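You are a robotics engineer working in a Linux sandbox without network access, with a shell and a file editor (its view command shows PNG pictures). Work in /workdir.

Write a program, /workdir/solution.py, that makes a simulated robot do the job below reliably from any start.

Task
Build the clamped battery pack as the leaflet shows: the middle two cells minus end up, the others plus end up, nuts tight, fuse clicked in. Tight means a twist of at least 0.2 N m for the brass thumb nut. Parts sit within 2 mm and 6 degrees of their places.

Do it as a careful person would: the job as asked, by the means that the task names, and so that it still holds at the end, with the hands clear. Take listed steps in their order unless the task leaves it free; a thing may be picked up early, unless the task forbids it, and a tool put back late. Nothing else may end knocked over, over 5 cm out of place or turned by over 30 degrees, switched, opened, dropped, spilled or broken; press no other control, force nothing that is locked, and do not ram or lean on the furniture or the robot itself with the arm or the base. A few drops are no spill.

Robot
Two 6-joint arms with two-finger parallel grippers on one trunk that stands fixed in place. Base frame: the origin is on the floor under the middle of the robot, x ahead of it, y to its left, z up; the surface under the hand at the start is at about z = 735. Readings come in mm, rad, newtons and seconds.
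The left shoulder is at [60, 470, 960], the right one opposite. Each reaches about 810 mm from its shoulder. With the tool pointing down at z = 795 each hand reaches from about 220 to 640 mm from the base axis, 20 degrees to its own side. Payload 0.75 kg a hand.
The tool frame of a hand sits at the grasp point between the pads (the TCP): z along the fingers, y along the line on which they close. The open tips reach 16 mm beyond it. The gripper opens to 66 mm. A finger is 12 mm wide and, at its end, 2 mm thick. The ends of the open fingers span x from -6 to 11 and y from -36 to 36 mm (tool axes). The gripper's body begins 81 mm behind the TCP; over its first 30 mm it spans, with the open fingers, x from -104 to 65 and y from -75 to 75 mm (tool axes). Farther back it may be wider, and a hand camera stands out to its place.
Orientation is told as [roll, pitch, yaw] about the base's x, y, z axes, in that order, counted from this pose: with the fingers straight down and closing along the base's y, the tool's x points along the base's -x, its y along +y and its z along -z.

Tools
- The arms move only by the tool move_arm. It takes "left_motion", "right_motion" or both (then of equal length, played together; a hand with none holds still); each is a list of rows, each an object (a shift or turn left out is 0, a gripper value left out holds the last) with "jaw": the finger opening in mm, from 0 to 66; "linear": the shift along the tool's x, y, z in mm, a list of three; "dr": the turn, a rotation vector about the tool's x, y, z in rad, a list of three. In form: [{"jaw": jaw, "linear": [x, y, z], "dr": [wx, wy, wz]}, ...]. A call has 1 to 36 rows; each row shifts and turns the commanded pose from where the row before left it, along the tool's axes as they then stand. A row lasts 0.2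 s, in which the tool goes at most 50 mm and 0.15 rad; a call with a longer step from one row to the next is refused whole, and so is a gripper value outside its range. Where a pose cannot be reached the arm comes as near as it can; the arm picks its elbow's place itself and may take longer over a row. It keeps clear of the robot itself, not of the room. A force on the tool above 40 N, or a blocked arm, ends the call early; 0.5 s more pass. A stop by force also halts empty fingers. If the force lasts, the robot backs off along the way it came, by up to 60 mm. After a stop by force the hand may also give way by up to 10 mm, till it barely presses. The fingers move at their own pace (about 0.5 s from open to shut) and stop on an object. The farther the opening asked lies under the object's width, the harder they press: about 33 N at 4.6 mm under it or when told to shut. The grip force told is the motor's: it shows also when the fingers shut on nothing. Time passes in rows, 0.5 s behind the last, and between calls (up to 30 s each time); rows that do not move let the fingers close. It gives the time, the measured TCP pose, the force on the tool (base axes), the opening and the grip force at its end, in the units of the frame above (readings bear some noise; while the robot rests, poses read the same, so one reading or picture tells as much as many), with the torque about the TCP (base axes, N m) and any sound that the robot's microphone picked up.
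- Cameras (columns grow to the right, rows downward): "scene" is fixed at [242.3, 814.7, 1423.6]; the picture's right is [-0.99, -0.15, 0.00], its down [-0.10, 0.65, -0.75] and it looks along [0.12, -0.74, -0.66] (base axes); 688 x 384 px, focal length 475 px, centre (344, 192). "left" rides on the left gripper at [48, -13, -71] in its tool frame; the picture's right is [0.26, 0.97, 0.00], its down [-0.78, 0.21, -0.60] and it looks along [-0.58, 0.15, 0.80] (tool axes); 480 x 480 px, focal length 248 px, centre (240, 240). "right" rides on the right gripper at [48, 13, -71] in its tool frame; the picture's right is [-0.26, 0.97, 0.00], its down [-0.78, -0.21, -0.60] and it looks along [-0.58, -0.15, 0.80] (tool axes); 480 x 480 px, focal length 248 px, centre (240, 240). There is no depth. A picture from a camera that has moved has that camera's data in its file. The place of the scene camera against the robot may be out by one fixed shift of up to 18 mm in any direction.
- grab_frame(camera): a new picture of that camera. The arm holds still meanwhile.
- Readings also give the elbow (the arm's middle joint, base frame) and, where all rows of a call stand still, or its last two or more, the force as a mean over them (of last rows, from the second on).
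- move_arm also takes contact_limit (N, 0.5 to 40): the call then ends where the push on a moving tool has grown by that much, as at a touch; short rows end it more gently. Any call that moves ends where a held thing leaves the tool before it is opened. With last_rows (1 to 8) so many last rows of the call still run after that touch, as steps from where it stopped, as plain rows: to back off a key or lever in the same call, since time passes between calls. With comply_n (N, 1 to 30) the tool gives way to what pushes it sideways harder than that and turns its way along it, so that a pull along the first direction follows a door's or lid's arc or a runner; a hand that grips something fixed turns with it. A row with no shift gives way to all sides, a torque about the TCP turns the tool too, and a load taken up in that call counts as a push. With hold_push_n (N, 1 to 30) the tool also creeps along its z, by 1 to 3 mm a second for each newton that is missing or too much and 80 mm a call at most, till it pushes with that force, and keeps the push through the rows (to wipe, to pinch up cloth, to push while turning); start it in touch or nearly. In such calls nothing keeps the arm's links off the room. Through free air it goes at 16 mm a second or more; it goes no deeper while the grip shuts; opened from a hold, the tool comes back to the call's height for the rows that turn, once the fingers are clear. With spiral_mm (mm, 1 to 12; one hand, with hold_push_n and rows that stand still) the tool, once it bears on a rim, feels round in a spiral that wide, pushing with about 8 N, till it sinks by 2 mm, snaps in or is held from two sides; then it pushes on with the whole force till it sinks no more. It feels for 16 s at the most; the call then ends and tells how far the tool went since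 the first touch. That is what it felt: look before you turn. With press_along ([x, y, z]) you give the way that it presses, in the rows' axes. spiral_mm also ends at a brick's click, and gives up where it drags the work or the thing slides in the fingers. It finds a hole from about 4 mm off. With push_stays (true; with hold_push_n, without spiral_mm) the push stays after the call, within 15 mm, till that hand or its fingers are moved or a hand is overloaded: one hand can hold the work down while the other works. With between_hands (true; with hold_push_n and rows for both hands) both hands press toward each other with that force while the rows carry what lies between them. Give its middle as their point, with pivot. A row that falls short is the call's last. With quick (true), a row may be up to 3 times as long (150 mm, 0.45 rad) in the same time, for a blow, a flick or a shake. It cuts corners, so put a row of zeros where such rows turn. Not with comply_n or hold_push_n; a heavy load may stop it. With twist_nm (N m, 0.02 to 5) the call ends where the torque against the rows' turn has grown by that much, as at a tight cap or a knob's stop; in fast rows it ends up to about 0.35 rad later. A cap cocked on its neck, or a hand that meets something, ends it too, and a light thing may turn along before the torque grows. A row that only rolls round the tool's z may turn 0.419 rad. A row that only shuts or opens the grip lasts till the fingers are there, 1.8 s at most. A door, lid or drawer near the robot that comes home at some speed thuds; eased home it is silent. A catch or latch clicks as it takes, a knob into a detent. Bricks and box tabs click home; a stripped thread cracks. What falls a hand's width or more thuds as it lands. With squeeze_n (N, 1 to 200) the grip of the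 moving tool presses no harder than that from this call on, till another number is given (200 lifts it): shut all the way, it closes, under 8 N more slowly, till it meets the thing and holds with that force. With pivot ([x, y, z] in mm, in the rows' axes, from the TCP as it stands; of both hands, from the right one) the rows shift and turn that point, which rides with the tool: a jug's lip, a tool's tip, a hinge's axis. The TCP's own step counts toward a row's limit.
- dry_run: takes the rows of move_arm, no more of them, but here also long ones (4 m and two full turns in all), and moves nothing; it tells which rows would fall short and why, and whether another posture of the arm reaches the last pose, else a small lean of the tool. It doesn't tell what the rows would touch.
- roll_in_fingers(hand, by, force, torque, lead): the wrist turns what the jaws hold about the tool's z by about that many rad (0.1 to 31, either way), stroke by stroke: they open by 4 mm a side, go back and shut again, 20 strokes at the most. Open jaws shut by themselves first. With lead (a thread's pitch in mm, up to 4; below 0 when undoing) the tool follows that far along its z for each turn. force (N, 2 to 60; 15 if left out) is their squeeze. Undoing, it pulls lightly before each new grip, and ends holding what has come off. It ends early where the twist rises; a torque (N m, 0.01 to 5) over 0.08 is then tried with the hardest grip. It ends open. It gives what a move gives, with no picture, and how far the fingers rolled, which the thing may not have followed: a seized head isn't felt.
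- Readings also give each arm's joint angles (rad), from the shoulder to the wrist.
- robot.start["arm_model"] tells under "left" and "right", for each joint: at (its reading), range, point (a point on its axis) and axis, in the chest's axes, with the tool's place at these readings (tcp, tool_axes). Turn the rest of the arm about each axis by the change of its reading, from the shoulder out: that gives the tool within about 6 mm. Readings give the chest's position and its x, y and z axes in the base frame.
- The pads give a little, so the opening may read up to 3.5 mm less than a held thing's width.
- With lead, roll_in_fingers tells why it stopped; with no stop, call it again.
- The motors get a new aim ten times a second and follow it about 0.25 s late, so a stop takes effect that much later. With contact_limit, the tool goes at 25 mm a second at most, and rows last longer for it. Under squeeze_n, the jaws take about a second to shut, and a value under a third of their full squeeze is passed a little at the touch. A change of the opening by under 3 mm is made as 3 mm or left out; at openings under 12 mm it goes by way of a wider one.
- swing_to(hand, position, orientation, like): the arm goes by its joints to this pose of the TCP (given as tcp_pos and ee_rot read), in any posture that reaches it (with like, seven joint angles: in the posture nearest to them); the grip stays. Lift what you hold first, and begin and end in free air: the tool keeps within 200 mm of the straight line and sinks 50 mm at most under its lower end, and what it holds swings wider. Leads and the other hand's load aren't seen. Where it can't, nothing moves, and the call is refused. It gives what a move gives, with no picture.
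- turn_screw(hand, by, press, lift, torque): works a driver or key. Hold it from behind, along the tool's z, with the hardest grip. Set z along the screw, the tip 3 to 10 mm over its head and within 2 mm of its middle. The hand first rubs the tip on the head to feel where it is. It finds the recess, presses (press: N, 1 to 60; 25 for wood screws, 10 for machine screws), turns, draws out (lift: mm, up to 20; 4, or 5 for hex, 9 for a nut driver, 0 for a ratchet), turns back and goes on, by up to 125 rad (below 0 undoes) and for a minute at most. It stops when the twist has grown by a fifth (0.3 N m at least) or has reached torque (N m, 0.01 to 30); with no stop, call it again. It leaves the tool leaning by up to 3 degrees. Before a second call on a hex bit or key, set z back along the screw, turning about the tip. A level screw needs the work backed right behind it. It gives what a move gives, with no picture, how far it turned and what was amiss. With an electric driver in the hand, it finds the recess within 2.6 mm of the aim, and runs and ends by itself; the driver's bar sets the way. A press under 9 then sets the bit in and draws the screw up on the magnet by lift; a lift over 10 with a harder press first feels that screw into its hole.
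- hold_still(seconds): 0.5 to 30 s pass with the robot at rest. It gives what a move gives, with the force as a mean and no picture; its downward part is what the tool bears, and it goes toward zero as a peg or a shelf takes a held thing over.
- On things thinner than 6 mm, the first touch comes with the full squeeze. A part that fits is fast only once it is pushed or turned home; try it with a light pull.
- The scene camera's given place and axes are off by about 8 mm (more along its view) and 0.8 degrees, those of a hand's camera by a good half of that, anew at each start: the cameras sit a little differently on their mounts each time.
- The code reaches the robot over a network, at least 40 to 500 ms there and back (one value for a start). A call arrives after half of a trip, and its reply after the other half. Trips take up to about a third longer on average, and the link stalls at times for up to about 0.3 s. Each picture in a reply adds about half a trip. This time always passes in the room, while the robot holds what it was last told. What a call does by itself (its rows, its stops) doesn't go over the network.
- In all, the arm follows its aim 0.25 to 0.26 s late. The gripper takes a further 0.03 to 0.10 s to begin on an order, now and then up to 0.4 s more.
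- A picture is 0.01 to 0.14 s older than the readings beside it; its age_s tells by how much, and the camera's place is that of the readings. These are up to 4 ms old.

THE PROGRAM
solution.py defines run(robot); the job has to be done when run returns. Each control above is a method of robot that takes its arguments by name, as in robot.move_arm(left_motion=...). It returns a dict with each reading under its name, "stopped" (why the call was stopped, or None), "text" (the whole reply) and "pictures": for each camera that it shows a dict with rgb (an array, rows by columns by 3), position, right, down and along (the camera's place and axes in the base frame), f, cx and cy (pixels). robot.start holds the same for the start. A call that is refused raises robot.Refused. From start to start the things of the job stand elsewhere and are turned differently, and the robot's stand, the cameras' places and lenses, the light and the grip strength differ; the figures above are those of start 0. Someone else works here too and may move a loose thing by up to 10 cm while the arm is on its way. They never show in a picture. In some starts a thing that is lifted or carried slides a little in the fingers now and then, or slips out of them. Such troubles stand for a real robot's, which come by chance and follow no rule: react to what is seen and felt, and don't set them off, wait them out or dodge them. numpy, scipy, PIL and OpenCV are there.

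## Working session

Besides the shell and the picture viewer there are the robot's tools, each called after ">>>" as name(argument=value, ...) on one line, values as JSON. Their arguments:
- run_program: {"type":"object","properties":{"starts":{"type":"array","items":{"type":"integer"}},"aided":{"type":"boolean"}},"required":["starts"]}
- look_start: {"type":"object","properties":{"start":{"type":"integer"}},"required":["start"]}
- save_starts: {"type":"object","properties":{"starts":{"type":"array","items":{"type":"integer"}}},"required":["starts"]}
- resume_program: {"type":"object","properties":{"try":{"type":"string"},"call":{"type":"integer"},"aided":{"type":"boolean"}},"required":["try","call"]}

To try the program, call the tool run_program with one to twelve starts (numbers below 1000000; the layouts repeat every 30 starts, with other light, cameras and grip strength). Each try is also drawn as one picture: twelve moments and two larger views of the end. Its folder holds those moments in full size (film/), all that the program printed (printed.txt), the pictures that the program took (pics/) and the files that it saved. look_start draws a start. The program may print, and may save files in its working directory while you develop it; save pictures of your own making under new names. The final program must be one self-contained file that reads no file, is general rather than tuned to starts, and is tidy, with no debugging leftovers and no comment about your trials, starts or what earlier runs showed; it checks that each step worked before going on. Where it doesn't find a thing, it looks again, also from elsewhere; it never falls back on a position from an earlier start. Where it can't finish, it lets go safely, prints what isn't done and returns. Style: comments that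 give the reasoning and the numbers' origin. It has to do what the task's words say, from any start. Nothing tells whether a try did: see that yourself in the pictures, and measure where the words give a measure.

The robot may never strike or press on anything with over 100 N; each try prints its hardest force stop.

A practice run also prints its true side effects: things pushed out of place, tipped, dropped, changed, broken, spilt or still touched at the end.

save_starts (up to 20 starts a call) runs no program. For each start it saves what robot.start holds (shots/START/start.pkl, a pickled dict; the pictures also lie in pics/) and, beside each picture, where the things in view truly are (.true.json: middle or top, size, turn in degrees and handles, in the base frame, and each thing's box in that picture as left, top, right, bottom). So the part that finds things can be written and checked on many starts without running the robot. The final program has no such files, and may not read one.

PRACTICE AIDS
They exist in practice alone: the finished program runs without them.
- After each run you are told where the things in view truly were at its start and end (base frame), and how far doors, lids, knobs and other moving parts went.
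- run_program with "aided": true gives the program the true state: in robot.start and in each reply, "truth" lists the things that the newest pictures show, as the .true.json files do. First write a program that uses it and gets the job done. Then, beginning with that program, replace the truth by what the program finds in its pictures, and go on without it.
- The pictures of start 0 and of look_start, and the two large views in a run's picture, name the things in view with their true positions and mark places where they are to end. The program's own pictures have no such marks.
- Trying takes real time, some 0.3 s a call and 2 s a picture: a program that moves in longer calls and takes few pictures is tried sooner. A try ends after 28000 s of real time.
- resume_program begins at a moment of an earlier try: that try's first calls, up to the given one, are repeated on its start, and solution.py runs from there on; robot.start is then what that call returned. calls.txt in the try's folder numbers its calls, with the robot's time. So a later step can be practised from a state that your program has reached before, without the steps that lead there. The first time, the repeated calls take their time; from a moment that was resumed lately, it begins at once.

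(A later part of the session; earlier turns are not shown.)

```bash
cd /workdir; ls; cat src/a_geom.py; cat head.py
```

```text
dev0.py
fits006.pkl
fits007.pkl
fr.py
head.py
kin0.py
m1.py
m2.py
m3.py
m4.py
mont.py
pics
runs
shots
solution.py
src
start0
tri.py
v
vis0.py
import math

import cv2
import numpy as np
from scipy.spatial.transform import Rotation

# ---------------------------------------------------------------------------
# Geometry.  Lengths are in mm, angles in rad, poses are 4 x 4 matrices.
# ---------------------------------------------------------------------------
DEG = math.pi / 180
X, Y, Z = np.eye(3)
TABLE = 735.0                              # height of the bench, from the task
POINT_DOWN = np.diag([-1.0, 1.0, -1.0])    # the tool's axes at roll = pitch = yaw = 0
norm, inv = np.linalg.norm, np.linalg.inv


def rot(vector):
    return cv2.Rodrigues(np.asarray(vector, float))[0]


def rotvec(matrix):
    return Rotation.from_matrix(matrix[:3, :3]).as_rotvec()


def pose(place=(0, 0, 0), axes=None):
    out = np.eye(4)
    out[:3, 3] = place
    if axes is not None:
        out[:3, :3] = axes
    return out


def flat(x, y, z=0.0, yaw=0.0):
    """Pose of a thing that stands level."""
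    return pose((x, y, z), rot(Z * yaw))


def carry(frame, points):
    return np.asarray(points, float) @ frame[:3, :3].T + frame[:3, 3]


def step(six):
    """Pose of a shift (first three numbers) and a turn (last three)."""
    return pose(six[:3], rot(six[3:]))


def unstep(frame):
    return np.r_[frame[:3, 3], rotvec(frame)]


def yaw_of(frame):
    return math.atan2(frame[1, 0], frame[0, 0])


def wrap(angle):
    return (angle + math.pi) % (2 * math.pi) - math.pi


def unit(vector):
    return vector / np.maximum(norm(vector, axis=-1, keepdims=True), 1e-9)


def angle_between(a, b):
    return math.acos(np.clip(unit(a) @ unit(b), -1, 1))


def between(a, b, share):
    """The pose that lies this share of the way from a to b."""
    return a @ step(unstep(inv(a) @ b) * share)


def spread(shift, turn):
    """Information matrix of a pose known to these standard deviations (one or three each)."""
    return np.diag(1 / np.r_[np.broadcast_to(shift, 3), np.broadcast_to(turn, 3)] ** 2)
import numpy as np, time, pickle, math
from scipy.spatial.transform import Rotation as Rot
R0=np.diag([-1.,1,-1])
def rpy2R(r): return Rot.from_euler('xyz',r).as_matrix()@R0
def R2rpy(R): return Rot.from_matrix(R@R0).as_euler('xyz')
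def rx(a): c,s=math.cos(a),math.sin(a); return np.array([[1,0,0],[0,c,-s],[0,s,c]])
def ry(a): c,s=math.cos(a),math.sin(a); return np.array([[c,0,s],[0,1,0],[-s,0,c]])
def rz(a): c,s=math.cos(a),math.sin(a); return np.array([[c,-s,0],[s,c,0],[0,0,1]])
TOOL=np.array([[0,0,1],[0,1,0],[-1,0,0.]])
LO=np.array([-3.05,-1.81,0.04,-3.05,-1.83,-2.95]);HI=np.array([3.05,1.22,3.1,3.05,2.19,2.95])
def fk(q,side):
    s=1 if side=='left' else -1
    R=rz(-s*q[0])@ry(q[1]); el=np.array([60,s*470,960.])+R@[60,0,300]
    R=R@ry(q[2]-np.pi/2); p=el+R[:,0]*300
    R=R@rx(-s*q[3])@ry(q[4])@rx(-s*q[5])
    return p+R[:,0]*199.8,R@TOOL,el
def ik(p,R,side):
    s=1 if side=='left' else -1
    w=p-199.8*R[:,2]-[60,s*470,960]
    a=math.atan2(w[1],w[0]); r=math.hypot(w[0],w[1]); d=math.hypot(r,w[2]); l1=math.hypot(60,300)
    if d>l1+300-3: return None
    A=math.acos((l1*l1+d*d-300**2)/(2*l1*d)); B=math.acos((l1*l1+300**2-d*d)/(2*l1*300))
    off=math.atan2(60,300)
    q1=np.pi/2-(math.atan2(w[2],r)+A)-off; q2=np.pi-B+off
    M=(rz(a)@ry(q1+q2-np.pi/2)).T@R@TOOL.T
    q4=math.acos(np.clip(M[0,0],-1,1)); r3=math.atan2(M[1,0],-M[2,0]); r5=math.atan2(M[0,1],M[0,2])
    q=np.array([-s*a,q1,q2,-s*r3,q4,-s*r5])
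    if (q<LO).any() or (q>HI).any(): return None
    return q
def meas_q(o,side):
    q=np.array(o[side+'_joint angles'])[[0,1,3,4,5,6]]; q0=q.copy()
    def res(q):
        p,R,el=fk(q,side)
        return np.r_[(p-o[side+'_tcp_pos'])/.1,(el-o[side+'_elbow'])/.1,(q-q0)/.0007,Rot.from_matrix(R.T@rpy2R(o[side+'_ee_rot'])).as_rotvec()/.0007]
    r=res(q);J=np.array([(res(q+e*1e-5)-r)/1e-5 for e in np.eye(6)]).T
    return q-np.linalg.lstsq(J,r,rcond=None)[0]
def extra(o): return [l for l in o['text'].split('\n') if not any(l.startswith(k) for k in ('t:','left_','right_','chest','left joints allow','right joints allow','stops so'))]
class Arm:
    def __init__(s,robot,side):
        s.r=robot;s.side=side;s.last=robot.start
        s.p=np.array(robot.start[side+'_tcp_pos']);s.R=rpy2R(robot.start[side+'_ee_rot'])
    def rows(s,poses):
        rows=[];p,R=s.p,s.R
        for p1,R1 in poses:
            rows.append({'linear':[float(x) for x in R.T@(p1-p)],'dr':[float(x) for x in Rot.from_matrix(R.T@R1).as_rotvec()]});p,R=p1,R1
        return rows
    def go(s,p,R,v=30,w=.12,hold=0,**k):
        p=np.array(p,float)
        d=p-s.p; rv=Rot.from_matrix(s.R.T@R).as_rotvec()
        n=int(max(1,np.ceil(np.linalg.norm(d)/v),np.ceil(np.linalg.norm(rv)/w)))
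        poses=[(s.p+d*(i+1)/n,s.R@Rot.from_rotvec(rv*(i+1)/n).as_matrix()) for i in range(n)]
        if any(ik(*x,s.side) is None for x in poses): print('UNREACH',s.side,p.round(),R2rpy(R).round(2)); return None
        return s.play(poses+poses[-1:]*hold,**k)
    def play(s,poses,**k):
        o=s.r.move_arm(**{s.side+'_motion':s.rows(poses)},**k)
        s.p,s.R=poses[-1];s.last=o
        if extra(o): print(s.side,s.p.round(1),extra(o))
        if o['stopped'] or 'out of reach' in o['text']:
            s.p=np.array(o[s.side+'_tcp_pos']);s.R=rpy2R(o[s.side+'_ee_rot'])
        return o
LOG=[]
def shot(robot,A,tag):
    g=robot.grab_frame(camera=A.side); p=g['pictures'][A.side]
    LOG.append((tag,A.side,p,{k:v for k,v in A.last.items() if k not in('pictures','truth')},(A.p,A.R)))
```

```bash
cd /workdir; cat vis0.py; cat dev0.py; cat mont.py; cat solution.py | head -150
```

```text
exec(open('/workdir/src/a_geom.py').read())
class Shape:
    def __init__(s):
        s.edges=np.zeros((0,13)); s.cyls=[]; s.boxes=[]; s.posts=[]
    def add(s,p,t,a,b,w=1.):
        n=len(p); s.edges=np.vstack([s.edges,np.c_[p,np.broadcast_to(t,(n,3)),np.broadcast_to(a,(n,3)),np.broadcast_to(b,(n,3)),np.full(n,w)]]); return s
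    def line(s,p,q,a=Z,b=Z,w=1.,gap=2.5):
        p,q=np.array(p,float),np.array(q,float); n=max(2,int(norm(q-p)/gap+.37))
        return s.add(p+np.outer((np.arange(n)+1)/(n+1),q-p),unit(q-p),a,b,w)
    def rect(s,x0,x1,y0,y1,z,w=1.,gap=2.5):
        c=[(x0,y0,z),(x1,y0,z),(x1,y1,z),(x0,y1,z)]
        for i in range(4): s.line(c[i-1],c[i],w=w,gap=gap)
        return s
    def ring(s,x,y,r,z,w=1.,up=1,wall=0):
        n=max(12,int(2.2*r+.37)); a=np.arange(n)*2*np.pi/n; o=np.c_[np.cos(a),np.sin(a),0*a]
        return s.add(o*r+[x,y,z],np.cross(Z,o),Z*up if up else o,o if wall else Z*up,w)
    def block(s,x,y,hx,hy,z0,z1,r=0,w=1.,foot=.3,gap=2.5):
        for d,e,hd,he in((X,Y,hx,hy),(-X,Y,hx,hy),(Y,X,hy,hx),(-Y,X,hy,hx)):
            m=np.array([x,y,0])+d*hd
            s.line(m-e*(he-r)+Z*z1,m+e*(he-r)+Z*z1,d,Z,w,gap)
            if foot: s.line(m-e*(he-r)+Z*z0,m+e*(he-r)+Z*z0,d,d,foot,gap)
        if not r:
            for i in(1,-1):
                for j in(1,-1): s.line((x+i*hx,y+j*hy,z0),(x+i*hx,y+j*hy,z1),i*X,j*Y,w*.6,gap)
        s.boxes.append((x-hx,y-hy,z0,x+hx,y+hy,z1)); return s
    def post(s,x,y,r,z0,z1,w=1.,foot=.3,top=1.):
        s.cyls.append((x,y,r,z0,z1,w)); s.posts.append((x,y,r,z0,z1))
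        if top: s.ring(x,y,r,z1,top,wall=1)
        if foot: s.ring(x,y,r,z0,foot,up=0,wall=1)
        return s
    def samples(s,eye):
        e=s.edges; v=unit(eye-e[:,:3]); vis=np.maximum((v*e[:,6:9]).sum(1),(v*e[:,9:12]).sum(1))>.08
        P,T,W,V=[e[:,:3]],[e[:,3:6]],[e[:,12]],[vis]
        for x,y,r,z0,z1,w in s.cyls:
            d=eye[:2]-[x,y]; a=math.atan2(d[1],d[0]); h=math.acos(min(1,r/norm(d))); n=max(2,int((z1-z0)/2.5+.37))
            for b in(a+h,a-h):
                P.append(np.c_[np.full(n,x+r*math.cos(b)),np.full(n,y+r*math.sin(b)),z0+(z1-z0)*(np.arange(n)+1)/(n+1)]);T.append(np.tile(Z,(n,1)));W.append(np.full(n,w));V.append(np.full(n,h>.3))
        return np.vstack(P),np.vstack(T),np.concatenate(W),np.concatenate(V)
    def hides(s,P,eye,grow=-.4):
        D=eye-P; D[np.abs(D)<1e-6]=1e-6; out=np.zeros(len(P),bool)
        for b in s.boxes:
            t0,t1=(np.array(b[:3])-grow-P)/D,(np.array(b[3:])+grow-P)/D
            out|=np.maximum(np.minimum(t0,t1).max(1),0)<np.minimum(np.maximum(t0,t1).min(1),1)
        for x,y,r,z0,z1 in s.posts:
            o=P[:,:2]-[x,y]; a=(D[:,:2]**2).sum(1); b=(o*D[:,:2]).sum(1); q=b*b-a*((o*o).sum(1)-(r+grow)**2); h=np.sqrt(np.maximum(q,0))
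            t0,t1=(z0-grow-P[:,2])/D[:,2],(z1+grow-P[:,2])/D[:,2]
            out|=(q>0)&(np.maximum.reduce([(-b-h)/a,np.minimum(t0,t1),0*a])<np.minimum.reduce([(-b+h)/a,np.maximum(t0,t1),0*a+1]))
        return out
class View:
    def __init__(s,p,mask=None):
        s.rgb=p['rgb']; s.f=p['f']; s.c=np.array([p['cx'],p['cy']])-.5
        A=np.array([p['right'],p['down'],p['along']]).T; u,_,vt=np.linalg.svd(A)
        s.told=pose(p['position'],u@vt)
        im=cv2.GaussianBlur(s.rgb.astype('f4'),(0,0),.6)
        s.im=cv2.transform(im,np.array([[.33,.34,.33],[1,-1,0],[.4,.4,-.8]],'f4'))
        s.mask=np.zeros(im.shape[:2],bool) if mask is None else mask
    def px(s,P): return P[...,:2]/np.maximum(P[...,2:],1)*s.f+s.c
    def free(s,uv,m=3):
        h,w=s.mask.shape; ok=(uv[:,0]>m)&(uv[:,0]<w-1-m)&(uv[:,1]>m)&(uv[:,1]<h-1-m)
        i=np.where(ok[:,None],uv+.5,0).astype(int); return ok&~s.mask[i[:,1],i[:,0]]
    def outline(s,shape,T):
        eye=inv(T)[:3,3]; P,Tn,W,V=shape.samples(eye); V&=~shape.hides(P,eye)
        C=carry(T,P); uv=s.px(C); t=s.px(C+Tn@T[:3,:3].T*.1)-uv
        V&=s.free(uv)&(C[:,2]>10); n=unit(t)[:,::-1]*[1,-1]
        return P,uv,n,W,V
    def seek(s,uv,n,reach):
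        k=np.arange(-2*reach-3,2*reach+4)*.5; t=n[:,::-1]*[1,-1]; prof=0
        for o in(-1,0,1):
            g=((uv+t*o)[:,None]+n[:,None]*k[:,None]).astype('f4'); prof=prof+cv2.remap(s.im,g[...,0],g[...,1],cv2.INTER_CUBIC,borderMode=cv2.BORDER_REPLICATE)/3
        g=norm(prof[:,2:]-prof[:,:-2],axis=2); k=k[2:-2]; m=g[:,1:-1]
        sc=np.where((m>=g[:,:-2])&(m>g[:,2:]),np.sqrt(m)*np.exp(-.7*(k/reach)**2),0); j=sc.argmax(1); i=np.arange(len(j))
        a,b,c=g[i,j],g[i,j+1],g[i,j+2]; d=k[j]+.25*(a-c)/np.minimum(a-2*b+c,-1e-6)
        return np.where(sc[i,j]>0,d,0),np.where(sc[i,j]>0,b,0)
    def fit(s,shape,T,prior=None,reaches=(6,4,3,2,2,2)):
        T0=T; prior=spread(30,.3) if prior is None else prior
        for reach in reaches:
            P,uv,n,W,V=s.outline(shape,T); idx=np.flatnonzero(V)
            if len(idx)<8: return None
            P,uv,n,W=P[V],uv[V],n[V],W[V]; d,g=s.seek(uv,n,reach); goal=(uv*n).sum(1)+d; w0=W*g**2/(g**2+25)
            for it in range(3):
                C=carry(T,P); r=goal-(s.px(C)*n).sum(1)
                G=np.c_[n,-(n*C[:,:2]).sum(1)/C[:,2]]*(s.f/C[:,2:])@T[:3,:3]; J=np.c_[G,np.cross(P,G)]
                w=w0/(1+(r/(.25*reach))**2)/.8**2
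                H=J.T@(J*w[:,None]); T=T@step(np.linalg.solve(H+prior,J.T@(w*r)-prior@unstep(inv(T0)@T)))
        return dict(T=T,H=H,idx=idx,n=n,goal=goal,w=w,r=r,good=(W*((abs(r)<1)&(g>4))).sum()/W.sum())
    def search(s,shape,T,span=24,turn=.15):
        P,uv,n,W,V=s.outline(shape,T); V=np.flatnonzero(V)[::2]; P,n,W=P[V],n[V],W[V]
        im=cv2.GaussianBlur(s.im,(0,0),1.2); gx,gy=cv2.Sobel(im,-1,1,0)/8,cv2.Sobel(im,-1,0,1)/8
        xx,yy,xy=(gx*gx).sum(2),(gy*gy).sum(2),(gx*gy).sum(2); m=(xx+yy+6)*~s.mask+1e9*s.mask
        A,B=(xx-yy)/m,2*xy/m; c2,s2=n[:,0]**2-n[:,1]**2,2*n[:,0]*n[:,1]; best=(-1,T)
        g=np.stack(np.meshgrid(*[np.arange(-span,span+.1,1.5)]*2,[0.]),-1).reshape(-1,1,3)
        for dz in(-12,-6,0,6):
          for a in np.arange(-turn,turn+.001,.03):
            uv=s.px(carry(T,P@rot(Z*a).T+g+Z*dz)).astype('f4'); sc=((cv2.remap(A,uv,None,1)*c2+cv2.remap(B,uv,None,1)*s2)*W).sum(1)/W.sum()
            if sc.max()>best[0]: best=(sc.max(),T@flat(*g[sc.argmax(),0,:2],dz,a))
        return best
    def draw(s,shape,T,k=3,crop=True):
        P,uv,n,W,V=s.outline(shape,T); uv=uv[V]
        lo=np.maximum(uv.min(0)-12,0).astype(int); side=int((np.minimum(uv.max(0)+12,480)-lo).max()); 
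        M=np.array([[1,0,-lo[0]],[0,1,-lo[1]]])*(k*160/side); im=cv2.warpAffine(s.rgb,M,(k*160,k*160),flags=cv2.INTER_CUBIC)
        for p in uv@M[:,:2].T+M[:,2]: cv2.circle(im,tuple((p*16).astype(int)),14,(0,255,0),-1,cv2.LINE_AA,4)
        return im
CELLS=[(x,y) for x in(-24,0,24) for y in(-12,12)]
def lower(d):
    s=Shape().block(0,0,62,d['hy'],0,12,r=5)
    for x,y in CELLS: s.ring(x*d['pitch']/24,y*d['pitchy']/24,d['rc'],12)
    for x in(-1,1): s.ring(x*d['rod'],0,d['rh'],12)
    return s
def upper(d):
    s=Shape().block(0,0,62,d['hy'],0,d['z'],r=5)
    s.edges=s.edges[(abs(s.edges[:,0])>42)|(s.edges[:,2]<1)]
    for y in(-1,1): s.line((-40,y*d['hy2'],d['z2']),(40,y*d['hy2'],d['z2']),Y*y,Z)
    for x,y in CELLS: s.ring(x*d['pitch']/24,y*d['pitchy']/24,d['rc'],d['zc'])
    for x in(-1,1): s.ring(x*d['rod'],0,d['rh'],d['z'])
    return s
def labels(s,d):
    for x in(-1,1): s.rect(x*d['l0'],x*d['l1'],d['l2'],d['l3'],d['z'],gap=1.5)
def base(d):
    s=Shape().block(0,0,62,d['hy'],0,d['z'],r=5)
    s.edges=s.edges[(abs(s.edges[:,0])>42)|(s.edges[:,2]<1)]
    for y in(-1,1): s.line((-40,y*d['hy2'],d['z2']),(40,y*d['hy2'],d['z2']),Y*y,Z)
    labels(s,d)
    for x in(-1,1): s.post(x*d['rod'],0,d['rr'],d['z'],d['zt'],w=.6,foot=0,top=.5)
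    s.rect(-d['px'],d['px'],-d['py'],d['py'],d['z2'],w=.3)
    return s
def term(d):
    s=Shape().block(0,0,62,d['hy'],0,d['z'],r=5); labels(s,d)
    for x in(-1,1): s.ring(x*d['rod'],0,d['rh'],d['z']); s.post(x*d['tx'],d['ty'],d['tr'],d['z'],d['tz'],top=.3)
    s.block(0,d['by'],d['bx'],d['bw'],d['z'],d['bz'],foot=1,gap=1.5); s.rect(-d['sx'],d['sx'],d['by']-d['sy'],d['by']+d['sy'],d['bz'],gap=1.5,w=.5)
    return s
def dark_mask(rgb):
    g=cv2.GaussianBlur(rgb.max(2),(0,0),1.5); m=(g<62).astype('u1'); m=cv2.morphologyEx(m,cv2.MORPH_OPEN,np.ones((5,5)))
    n,l=cv2.connectedComponents(m); k=set(l[330:,0])|set(l[330:,-1]); k.discard(0)
    return cv2.dilate(np.isin(l,list(k)).astype('u1'),np.ones((9,9)))>0
def measure(make,d,free,items,rounds=4):
    for _ in range(rounds):
        Hs=np.eye(len(free))*.5; gs=np.zeros(len(free))
        for it in items:
            v=it[0]; sh=make(d); f=v.fit(sh,it[1],reaches=(3,2,2)); T=it[1]=f['T']; it[2:]=[f]
            def res(sh,T): return (v.px(carry(T,sh.samples(inv(T)[:3,3])[0][f['idx']]))*f['n']).sum(1)
            r0=res(sh,T); Jp=np.array([(res(make({**d,k:d[k]+1e-4}),T)-r0)/1e-4 for k in free]).T
            if abs(Jp).max()>100: print('skip'); continue
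            Jt=np.array([(res(sh,T@step(e*1e-5))-r0)/1e-5 for e in np.eye(6)]).T; w=np.sqrt(f['w'])[:,None]
            Jp=Jp*w; Jt=Jt*w; Jp=Jp-Jt@np.linalg.lstsq(Jt,Jp,rcond=None)[0]
            Hs+=Jp.T@Jp; gs+=Jp.T@(w[:,0]*(f['goal']-r0))
        for k,x in zip(free,np.linalg.solve(Hs,gs)): d[k]+=x
    print({k:f'{d[k]:.2f}±{e:.2f}' for k,e in zip(free,np.sqrt(np.diag(inv(Hs))))}); print([(round(i[2]['good'],2),round(np.median(abs(i[2]['r'])),2)) for i in items].__repr__().replace('np.float64',''))
import pickle
from vis0 import *
from head import rpy2R,meas_q,fk,ik
from mont import mont
np.set_printoptions(suppress=True,linewidth=200)
src=open('m2.py').read(); exec(src[src.index('def mount'):src.index('items=[]')]); exec(src[src.index('def coarse'):src.index('for it in items:\n    v,j')])
FD={'x0': 11.3, 'z0': 15.7, 'x1': 1.64, 'z1': 15.64, 't1': 0, 'fx': -20.23, 'ft': 6.05, 'ox': 22.62, 'ot': 26.43, 't0': 2.03, 'ax': 4.48, 'at': 2.01, 'az': -3.85, 'hx': -14.48, 'ht': 7.39}
def fmask(v,M,jaw):
    m=np.zeros((480,480),'u1')
    for g in(1,-1):
        for hull in([(11.3,0,15.7),(11.3,2,15.7),(1.6,0,15.7),(1.6,2,15.7),(22.6,5,-40),(22.6,26.5,-40),(-22,6,-50),(-22,26,-50)],[(22.6,5,-39),(22.6,27,-39),(32,6,-47),(33,26,-47),(33,6,-55),(33,26,-55),(-27,7,-64),(-27,27,-64),(-20,6,-45),(26,7,-64),(26,27,-64)]):
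            P=np.array(hull,float); P[:,1]=g*(jaw/2+P[:,1]); C=carry(inv(M),P)
            cv2.fillConvexPoly(m,cv2.convexHull(np.clip(v.px(C),-3000,3000).astype('i4')),1)
    return cv2.dilate(m,np.ones((7,7)))>0
lab=dict(l0=43,l1=59,l2=-24,l3=-14)
SH={'upper cell frame':upper(dict(hy=28,hy2=28,z=7,z2=9,zc=7,pitch=24,pitchy=24,rc=9.5,rod=50,rh=3.5)),
'lower cell frame':lower(dict(hy=28,pitch=24,pitchy=24,rc=10,rod=50,rh=4.1)),
'pack base':base(dict(hy=29,hy2=28.2,z=8,z2=10,rod=50,rr=2.85,zt=99.7,px=35.7,py=24.1,**lab)),
'terminal plate':term(dict(hy=28,z=8,rod=50,rh=3.5,tx=24,ty=18.5,tr=4.3,tz=15,by=0,bx=17,bw=7,bz=19,sx=11.2,sy=2,**lab))}
def calib_mount(side,pics):
    v,j=pics[0]; T=coarse(v,fingers(FD,j,side),inv(mount(side))@pose((-3,0,-1)))
    Hs=spread(5,.006); g=-Hs@unstep(mount(side)@T)
    for v,j in pics:
        f=v.fit(fingers(FD,j,side),T,spread(5,.05)); Hs=Hs+f['H']; g=g+f['H']@unstep(inv(T)@f['T'])
    return inv(T@step(np.linalg.solve(Hs,g)))
import sys,pickle
from PIL import Image,ImageDraw
def mont(ims,labels,out='v/a.png',cols=3,size=480):
    rows=(len(ims)+cols-1)//cols
    M=Image.new('RGB',(cols*size,rows*size))
    for i,(im,l) in enumerate(zip(ims,labels)):
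        im=im if isinstance(im,Image.Image) else Image.fromarray(im)
        if im.size[0]!=size: im=im.resize((size,int(size*im.size[1]/im.size[0])),Image.LANCZOS)
        ImageDraw.Draw(im).text((4,4),str(l),fill=(0,255,0))
        M.paste(im,((i%cols)*size,(i//cols)*size))
    M.save(out)
if __name__=='__main__':
    L=pickle.load(open(sys.argv[1],'rb')); idx=[int(x) for x in sys.argv[4:]] or range(len(L))
    mont([Image.fromarray(L[i][2]['rgb']).rotate(180) for i in idx],[f'{i} {L[i][0]}' for i in idx],cols=int(sys.argv[2]),size=int(sys.argv[3]))
import numpy as np, time, pickle, math
from scipy.spatial.transform import Rotation as Rot
R0=np.diag([-1.,1,-1])
def rpy2R(r): return Rot.from_euler('xyz',r).as_matrix()@R0
def R2rpy(R): return Rot.from_matrix(R@R0).as_euler('xyz')
def rx(a): c,s=math.cos(a),math.sin(a); return np.array([[1,0,0],[0,c,-s],[0,s,c]])
def ry(a): c,s=math.cos(a),math.sin(a); return np.array([[c,0,s],[0,1,0],[-s,0,c]])
def rz(a): c,s=math.cos(a),math.sin(a); return np.array([[c,-s,0],[s,c,0],[0,0,1]])
TOOL=np.array([[0,0,1],[0,1,0],[-1,0,0.]])
LO=np.array([-3.05,-1.81,0.04,-3.05,-1.83,-2.95]);HI=np.array([3.05,1.22,3.1,3.05,2.19,2.95])
def fk(q,side):
    s=1 if side=='left' else -1
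    R=rz(-s*q[0])@ry(q[1]); el=np.array([60,s*470,960.])+R@[60,0,300]
    R=R@ry(q[2]-np.pi/2); p=el+R[:,0]*300
    R=R@rx(-s*q[3])@ry(q[4])@rx(-s*q[5])
    return p+R[:,0]*199.8,R@TOOL,el
def ik(p,R,side):
    s=1 if side=='left' else -1
    w=p-199.8*R[:,2]-[60,s*470,960]
    a=math.atan2(w[1],w[0]); r=math.hypot(w[0],w[1]); d=math.hypot(r,w[2]); l1=math.hypot(60,300)
    if d>l1+300-3: return None
    A=math.acos((l1*l1+d*d-300**2)/(2*l1*d)); B=math.acos((l1*l1+300**2-d*d)/(2*l1*300))
    off=math.atan2(60,300)
    q1=np.pi/2-(math.atan2(w[2],r)+A)-off; q2=np.pi-B+off
    M=(rz(a)@ry(q1+q2-np.pi/2)).T@R@TOOL.T
    q4=math.acos(np.clip(M[0,0],-1,1)); r3=math.atan2(M[1,0],-M[2,0]); r5=math.atan2(M[0,1],M[0,2])
    q=np.array([-s*a,q1,q2,-s*r3,q4,-s*r5])
    if (q<LO).any() or (q>HI).any(): return None
    return q
def meas_q(o,side):
    q=np.array(o[side+'_joint angles'])[[0,1,3,4,5,6]]; q0=q.copy()
    def res(q):
        p,R,el=fk(q,side)
        return np.r_[(p-o[side+'_tcp_pos'])/.1,(el-o[side+'_elbow'])/.1,(q-q0)/.0007,Rot.from_matrix(R.T@rpy2R(o[side+'_ee_rot'])).as_rotvec()/.0007]
    r=res(q);J=np.array([(res(q+e*1e-5)-r)/1e-5 for e in np.eye(6)]).T
    return q-np.linalg.lstsq(J,r,rcond=None)[0]
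def extra(o): return [l for l in o['text'].split('\n') if not any(l.startswith(k) for k in ('t:','left_','right_','chest','left joints allow','right joints allow','stops so'))]
class Arm:
    def __init__(s,robot,side):
        s.r=robot;s.side=side;s.last=robot.start
        s.p=np.array(robot.start[side+'_tcp_pos']);s.R=rpy2R(robot.start[side+'_ee_rot'])
    def rows(s,poses):
        rows=[];p,R=s.p,s.R
        for p1,R1 in poses:
            rows.append({'linear':[float(x) for x in R.T@(p1-p)],'dr':[float(x) for x in Rot.from_matrix(R.T@R1).as_rotvec()]});p,R=p1,R1
        return rows
    def go(s,p,R,v=30,w=.12,hold=0,**k):
        p=np.array(p,float)
        d=p-s.p; rv=Rot.from_matrix(s.R.T@R).as_rotvec()
        n=int(max(1,np.ceil(np.linalg.norm(d)/v),np.ceil(np.linalg.norm(rv)/w)))
        poses=[(s.p+d*(i+1)/n,s.R@Rot.from_rotvec(rv*(i+1)/n).as_matrix()) for i in range(n)]
        if any(ik(*x,s.side) is None for x in poses): print('UNREACH',s.side,p.round(),R2rpy(R).round(2)); return None
        return s.play(poses+poses[-1:]*hold,**k)
    def play(s,poses,**k):
        o=s.r.move_arm(**{s.side+'_motion':s.rows(poses)},**k)
        s.p,s.R=poses[-1];s.last=o
        if extra(o): print(s.side,s.p.round(1),extra(o))
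        if o['stopped'] or 'out of reach' in o['text']:
            s.p=np.array(o[s.side+'_tcp_pos']);s.R=rpy2R(o[s.side+'_ee_rot'])
        return o
LOG=[]
def shot(robot,A,tag):
    g=robot.grab_frame(camera=A.side); p=g['pictures'][A.side]
    LOG.append((tag,A.side,p,{k:v for k,v in A.last.items() if k not in('pictures','truth')},(A.p,A.R)))
def run(robot):
    np.set_printoptions(linewidth=200,suppress=True)
    s='right'; a=Arm(robot,s)
    robot.swing_to(hand='left',position=[330,400,1050],orientation=[0,0,0])
    p=np.array([400.,-100,900]);R=rpy2R([0,0,0.3])
    o=robot.swing_to(hand=s,position=list(p),orientation=[0,0,.3]); a.p,a.R=p,R
    print(extra(o),o['t'])
    q0=ik(p,R,s)
    def rep(o,tag): 
        q=meas_q(o,s); print(tag,'c',((ik(a.p,a.R,s)-q0)*1e3).round(1),'q',((q-q0)*1e3).round(1),'perr',(o[s+'_tcp_pos']-a.p).round(1),'F',o[s+'_ft_force'],extra(o))
    rep(o,'swing')
    for i in range(4): rep(a.play([(p,R)]),'zero')
    rep(robot.hold_still(seconds=3),'hold')
    q=q0.copy()
    for i in range(26):
        q=q+np.array([1,4,2,2,2,2])*1e-3*(1 if i<13 else -1)
        rep(a.play([fk(q,s)[:2]]),'ramp')
    for i in range(12):
        rep(a.play([(a.p+[0,0,-3],a.R)]),'down')
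    for i in range(5):
        rep(a.go(a.p+[0,0,-6],a.R,v=1.5),'slow')
    rep(a.go(a.p+[0,0,30],a.R),'up')
    rep(a.go(a.p+[0,0,-10],a.R,contact_limit=15),'cl15')
    rep(a.go(a.p+[0,0,-10],a.R,contact_limit=5),'cl5')
    rep(a.play([(a.p,a.R)]),'zero')
    rep(a.go(a.p+[0,0,30],a.R),'up')
    rep(a.go(a.p+[0,0,-10],a.R,contact_limit=2),'cl2')
    rep(a.play([(a.p,a.R)]),'zero')
    rep(a.play([(a.p,a.R)]*5,hold_push_n=5),'push')
    rep(a.play([(a.p,a.R)]),'zero')
    o=robot.swing_to(hand=s,position=list(p),orientation=[0,0,.3]); a.p,a.R=p,R
    rep(o,'swing')
    o=robot.swing_to(hand=s,position=list(p+[0,0,-5]),orientation=[0,0,.3]); a.p,a.R=p+[0,0,-5],R
    rep(o,'swing'); print(o['t'])
    import os; print(os.getcwd(), os.path.exists('/workdir/head.py'))
```

View /workdir/start0/pics/000_scene.png

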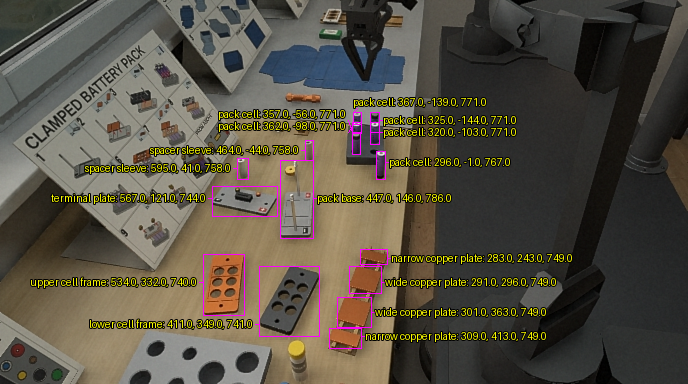

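```bash
cd /workdir; python3 mont.py runs/006_start0/log.pkl 4 400 0 6 12 14 16 20 27 33 34 36 38 40 41 42 46 49; cp v/a.png v/b.png; cat shots/3/pics/000_scene.true.json | head -c 5000; ls shots/3/pics; sed -n 1,200p m2.py
```

```text
{"time_s": 0.0, "things": [{"name": "pack base", "centre": [420.0, 165.0, 786.0], "size": [124.0, 58.0, 102.0], "yaw": 103.0, "tilt": 0, "foot_top_z": [735.0, 837.0]}, {"name": "narrow copper plate", "centre": [320.0, 312.0, 749.0], "size": [21.0, 46.0, 4.0], "yaw": -89.0, "tilt": 0, "foot_top_z": [747.0, 751.0], "box": [251, 130, 272, 142]}, {"name": "wide copper plate", "centre": [320.0, 262.0, 749.0], "size": [45.0, 46.0, 4.0], "yaw": -89.0, "tilt": 0, "foot_top_z": [747.0, 751.0], "box": [255, 141, 280, 160]}, {"name": "wide copper plate", "centre": [321.0, 194.0, 749.0], "size": [45.0, 46.0, 4.0], "yaw": -89.0, "tilt": 0, "foot_top_z": [747.0, 751.0], "box": [263, 161, 289, 181]}, {"name": "narrow copper plate", "centre": [322.0, 140.0, 749.0], "size": [21.0, 46.0, 4.0], "yaw": -89.0, "tilt": 0, "foot_top_z": [747.0, 751.0], "box": [272, 184, 282, 194]}, {"name": "lower cell frame", "centre": [424.0, -2.0, 741.0], "size": [124.0, 56.0, 12.0], "yaw": -157.0, "tilt": 0, "foot_top_z": [735.0, 747.0], "box": [322, 204, 380, 254]}, {"name": "pack cell", "centre": [358.0, -170.0, 771.0], "size": [18.0, 18.0, 65.0], "yaw": -71.0, "tilt": 0, "foot_top_z": [739.0, 804.0], "box": [349, 288, 360, 311]}, {"name": "pack cell", "centre": [412.0, -197.0, 771.0], "size": [18.0, 18.0, 65.0], "yaw": -71.0, "tilt": 0, "foot_top_z": [739.0, 804.0], "box": [383, 291, 396, 314]}, {"name": "pack cell", "centre": [385.0, -250.0, 771.0], "size": [18.0, 18.0, 65.0], "yaw": -71.0, "tilt": 180, "foot_top_z": [739.0, 804.0], "box": [381, 324, 395, 347]}, {"name":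 "pack cell", "centre": [398.0, -157.0, 771.0], "size": [18.0, 18.0, 65.0], "yaw": -71.0, "tilt": 180, "foot_top_z": [739.0, 804.0], "box": [367, 274, 379, 297]}, {"name": "pack cell", "centre": [372.0, -210.0, 771.0], "size": [18.0, 18.0, 65.0], "yaw": -71.0, "tilt": 0, "foot_top_z": [739.0, 804.0], "box": [365, 306, 377, 329]}, {"name": "pack cell", "centre": [425.0, -236.0, 771.0], "size": [18.0, 18.0, 65.0], "yaw": -71.0, "tilt": 0, "foot_top_z": [739.0, 804.0], "box": [400, 309, 414, 332]}, {"name": "spacer sleeve", "centre": [556.0, -228.0, 758.0], "size": [16.0, 16.0, 46.0], "yaw": -34.0, "tilt": 0, "foot_top_z": [735.0, 781.0], "box": [464, 286, 478, 307]}, {"name": "spacer sleeve", "centre": [398.0, -102.0, 758.0], "size": [16.0, 16.0, 46.0], "yaw": -152.0, "tilt": 0, "foot_top_z": [735.0, 781.0], "box": [356, 256, 365, 277]}, {"name": "upper cell frame", "centre": [554.0, 204.0, 740.0], "size": [124.0, 56.0, 9.0], "yaw": -108.0, "tilt": 0, "foot_top_z": [735.0, 744.0]}, {"name": "terminal plate", "centre": [582.0, -4.0, 744.0], "size": [124.0, 56.0, 19.0], "yaw": -48.0, "tilt": 0, "foot_top_z": [735.0, 754.0], "box": [398, 186, 457, 227]}]}000_left.json
000_left.png
000_left.true.json
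000_right.json
000_right.png
000_right.true.json
000_scene.json
000_scene.png
000_scene.true.json
import pickle
from vis0 import *
from head import rpy2R
from mont import mont
np.set_printoptions(suppress=True,linewidth=200)
def mount(side):
    s=-1 if side=='left' else 1
    a=unit(np.array([-.578,-.152*s,.802])); r=np.array([-.256*s,.967,0]); r=unit(r-a*(a@r))
    return pose((48,13*s,-71),np.c_[r,np.cross(a,r),a])
d=dict(x0=11.3,z0=15.7,x1=1,z1=15.5,t1=0,fx=-17,ft=7,ox=23.5,ot=20,t0=1.0,ax=5.4,at=2,az=-4.3,hx=-14.3,ht=7.5,kx=23.5,kt=4)
def fingers(d,jaw,side):
    s=Shape()
    for g in(1,-1):
        P=lambda x,t,z:(x,g*(jaw/2+t),z)
        s.line(P(d['x0'],0,d['z0']),P(d['x1'],d['t1'],d['z1']),X,-Z,gap=1)
        s.line(P(d['x1'],d['t1'],d['z1']),P(d['fx'],d['ft'],-45),X,-Z,gap=2)
        s.line(P(d['x0'],d['t0'],d['z0']),P(d['x0']*.3+.7*d['ox'],d['t0']*.3+.7*d['ot'],d['z0']*.3-40*.7),X,-Z,gap=1.5)
        s.line(P(d['ax'],d['at'],d['az']),P(d['hx'],d['ht'],-56),X,-Z,gap=2,w=.5)
    return s
items=[]
for st in(9,22,27):
    D=pickle.load(open(f'runs/007_start{st}/log.pkl','rb'))
    for side in('left','right'):
        items.append([side,[(View(x['pic']),x['o'][side+'_gripper_width']) for x in D if x['tag']=='jaw' and x['side']==side][1:],inv(mount(side))])
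L=pickle.load(open('runs/006_start0/log.pkl','rb'))
items.append(['right',[(View(L[i][2]),L[i][3]['right_gripper_width']) for i in(52,53,54)],inv(mount('right'))])
def coarse(v,sh,T):
    P,uv,n,W,V=v.outline(sh,T); P,n,W=P[V],n[V],W[V]
    im=cv2.GaussianBlur(v.im,(0,0),1.5); gx,gy=cv2.Sobel(im,-1,1,0)/8,cv2.Sobel(im,-1,0,1)/8
    xx,yy,xy=(gx*gx).sum(2),(gy*gy).sum(2),(gx*gy).sum(2); m=xx+yy+6
    A,B=(xx-yy)/m,2*xy/m; c2,s2=n[:,0]**2-n[:,1]**2,2*n[:,0]*n[:,1]
    g=np.stack(np.meshgrid(*[np.arange(-7,7.1,.7)]*3),-1).reshape(-1,1,3)
    uv=v.px(carry(T,P+g)).astype('f4'); sc=((cv2.remap(A,uv,None,1)*c2+cv2.remap(B,uv,None,1)*s2)*W).sum(1)/W.sum()
    return T@pose(g[sc.argmax(),0])
for it in items:
    v,j=it[1][-1] if len(it[1])==4 else it[1][0]; it[2]=coarse(v,fingers(d,j,it[0]),it[2])
free=[k for k in d if k not in('x0','z0')]
for rnd,reach in enumerate((14,10,8,6,4,3,2,2,2)):
    n=len(free); N=n+6*len(items); H=np.zeros((N,N)); g=np.zeros(N); H[:n,:n]+=np.eye(n)*.05; rs=[]
    for k,it in enumerate(items):
        T=it[2]; sl=np.r_[0:n,n+6*k:n+6*k+6]; Pr=spread(30,.005); H[n+6*k:n+6*k+6,n+6*k:n+6*k+6]+=Pr; g[n+6*k:n+6*k+6]-=Pr@unstep(mount(it[0])@T)
        for v,j in it[1]:
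            sh=fingers(d,j,it[0]); P,uv,nn,W,V=v.outline(sh,T); dd,gg=v.seek(uv[V],nn[V],reach)
            def res(d,T):
                P=fingers(d,j,it[0]).edges[:,:3]
                return (v.px(carry(T,P[V]))*nn[V]).sum(1)
            r0=res(d,T); J=np.array([(res({**d,q:d[q]+1e-6},T)-r0)/1e-6 for q in free]+[(res(d,T@step(e*1e-6))-r0)/1e-6 for e in np.eye(6)]).T
            w=W[V]*gg**2/(gg**2+25)/(1+(dd/(.3*reach))**2); H[np.ix_(sl,sl)]+=J.T@(J*w[:,None]); g[sl]+=J.T@(w*dd); rs+=list(dd)
    x=np.linalg.solve(H,g)
    for q,e in zip(free,x): d[q]+=e
    for k,it in enumerate(items): it[2]=it[2]@step(x[n+6*k:n+6*k+6])
print({k:round(float(x),2) for k,x in d.items()},np.median(np.abs(rs)),np.mean(np.abs(rs)<.7))
for it in items: print(it[0],(unstep(inv(it[2])@inv(mount(it[0])))*[1,1,1,57,57,57]).round(2),(inv(it[2])[:3,3]-mount(it[0])[:3,3]).round(2))
ims=[]
for it in (items[0],items[3]):
    for v,j in (it[1][0],it[1][2],it[1][3]): v.rgb=(255*(v.rgb/255.)**.5).astype('u1'); ims.append(v.draw(fingers(d,j,it[0]),it[2]))
mont(ims,['']*6)
E=[]
for st in range(30):
    S=pickle.load(open(f'shots/{st}/start.pkl','rb'))
    for side in('left','right'):
        v=View(S['pictures'][side]); sh=fingers(d,66,side); T=coarse(v,sh,inv(mount(side))); f=v.fit(sh,T,spread(5,.006))
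        E.append(np.r_[inv(f['T'])[:3,3]-mount(side)[:3,3],rotvec(inv(f['T'])@inv(mount(side)))*57,f['good']])
E=np.array(E); print(E[0::2].mean(0).round(2),E[1::2].mean(0).round(2),E.std(0).round(2),E[:,6].min(),abs(E).max(0).round(1))
```

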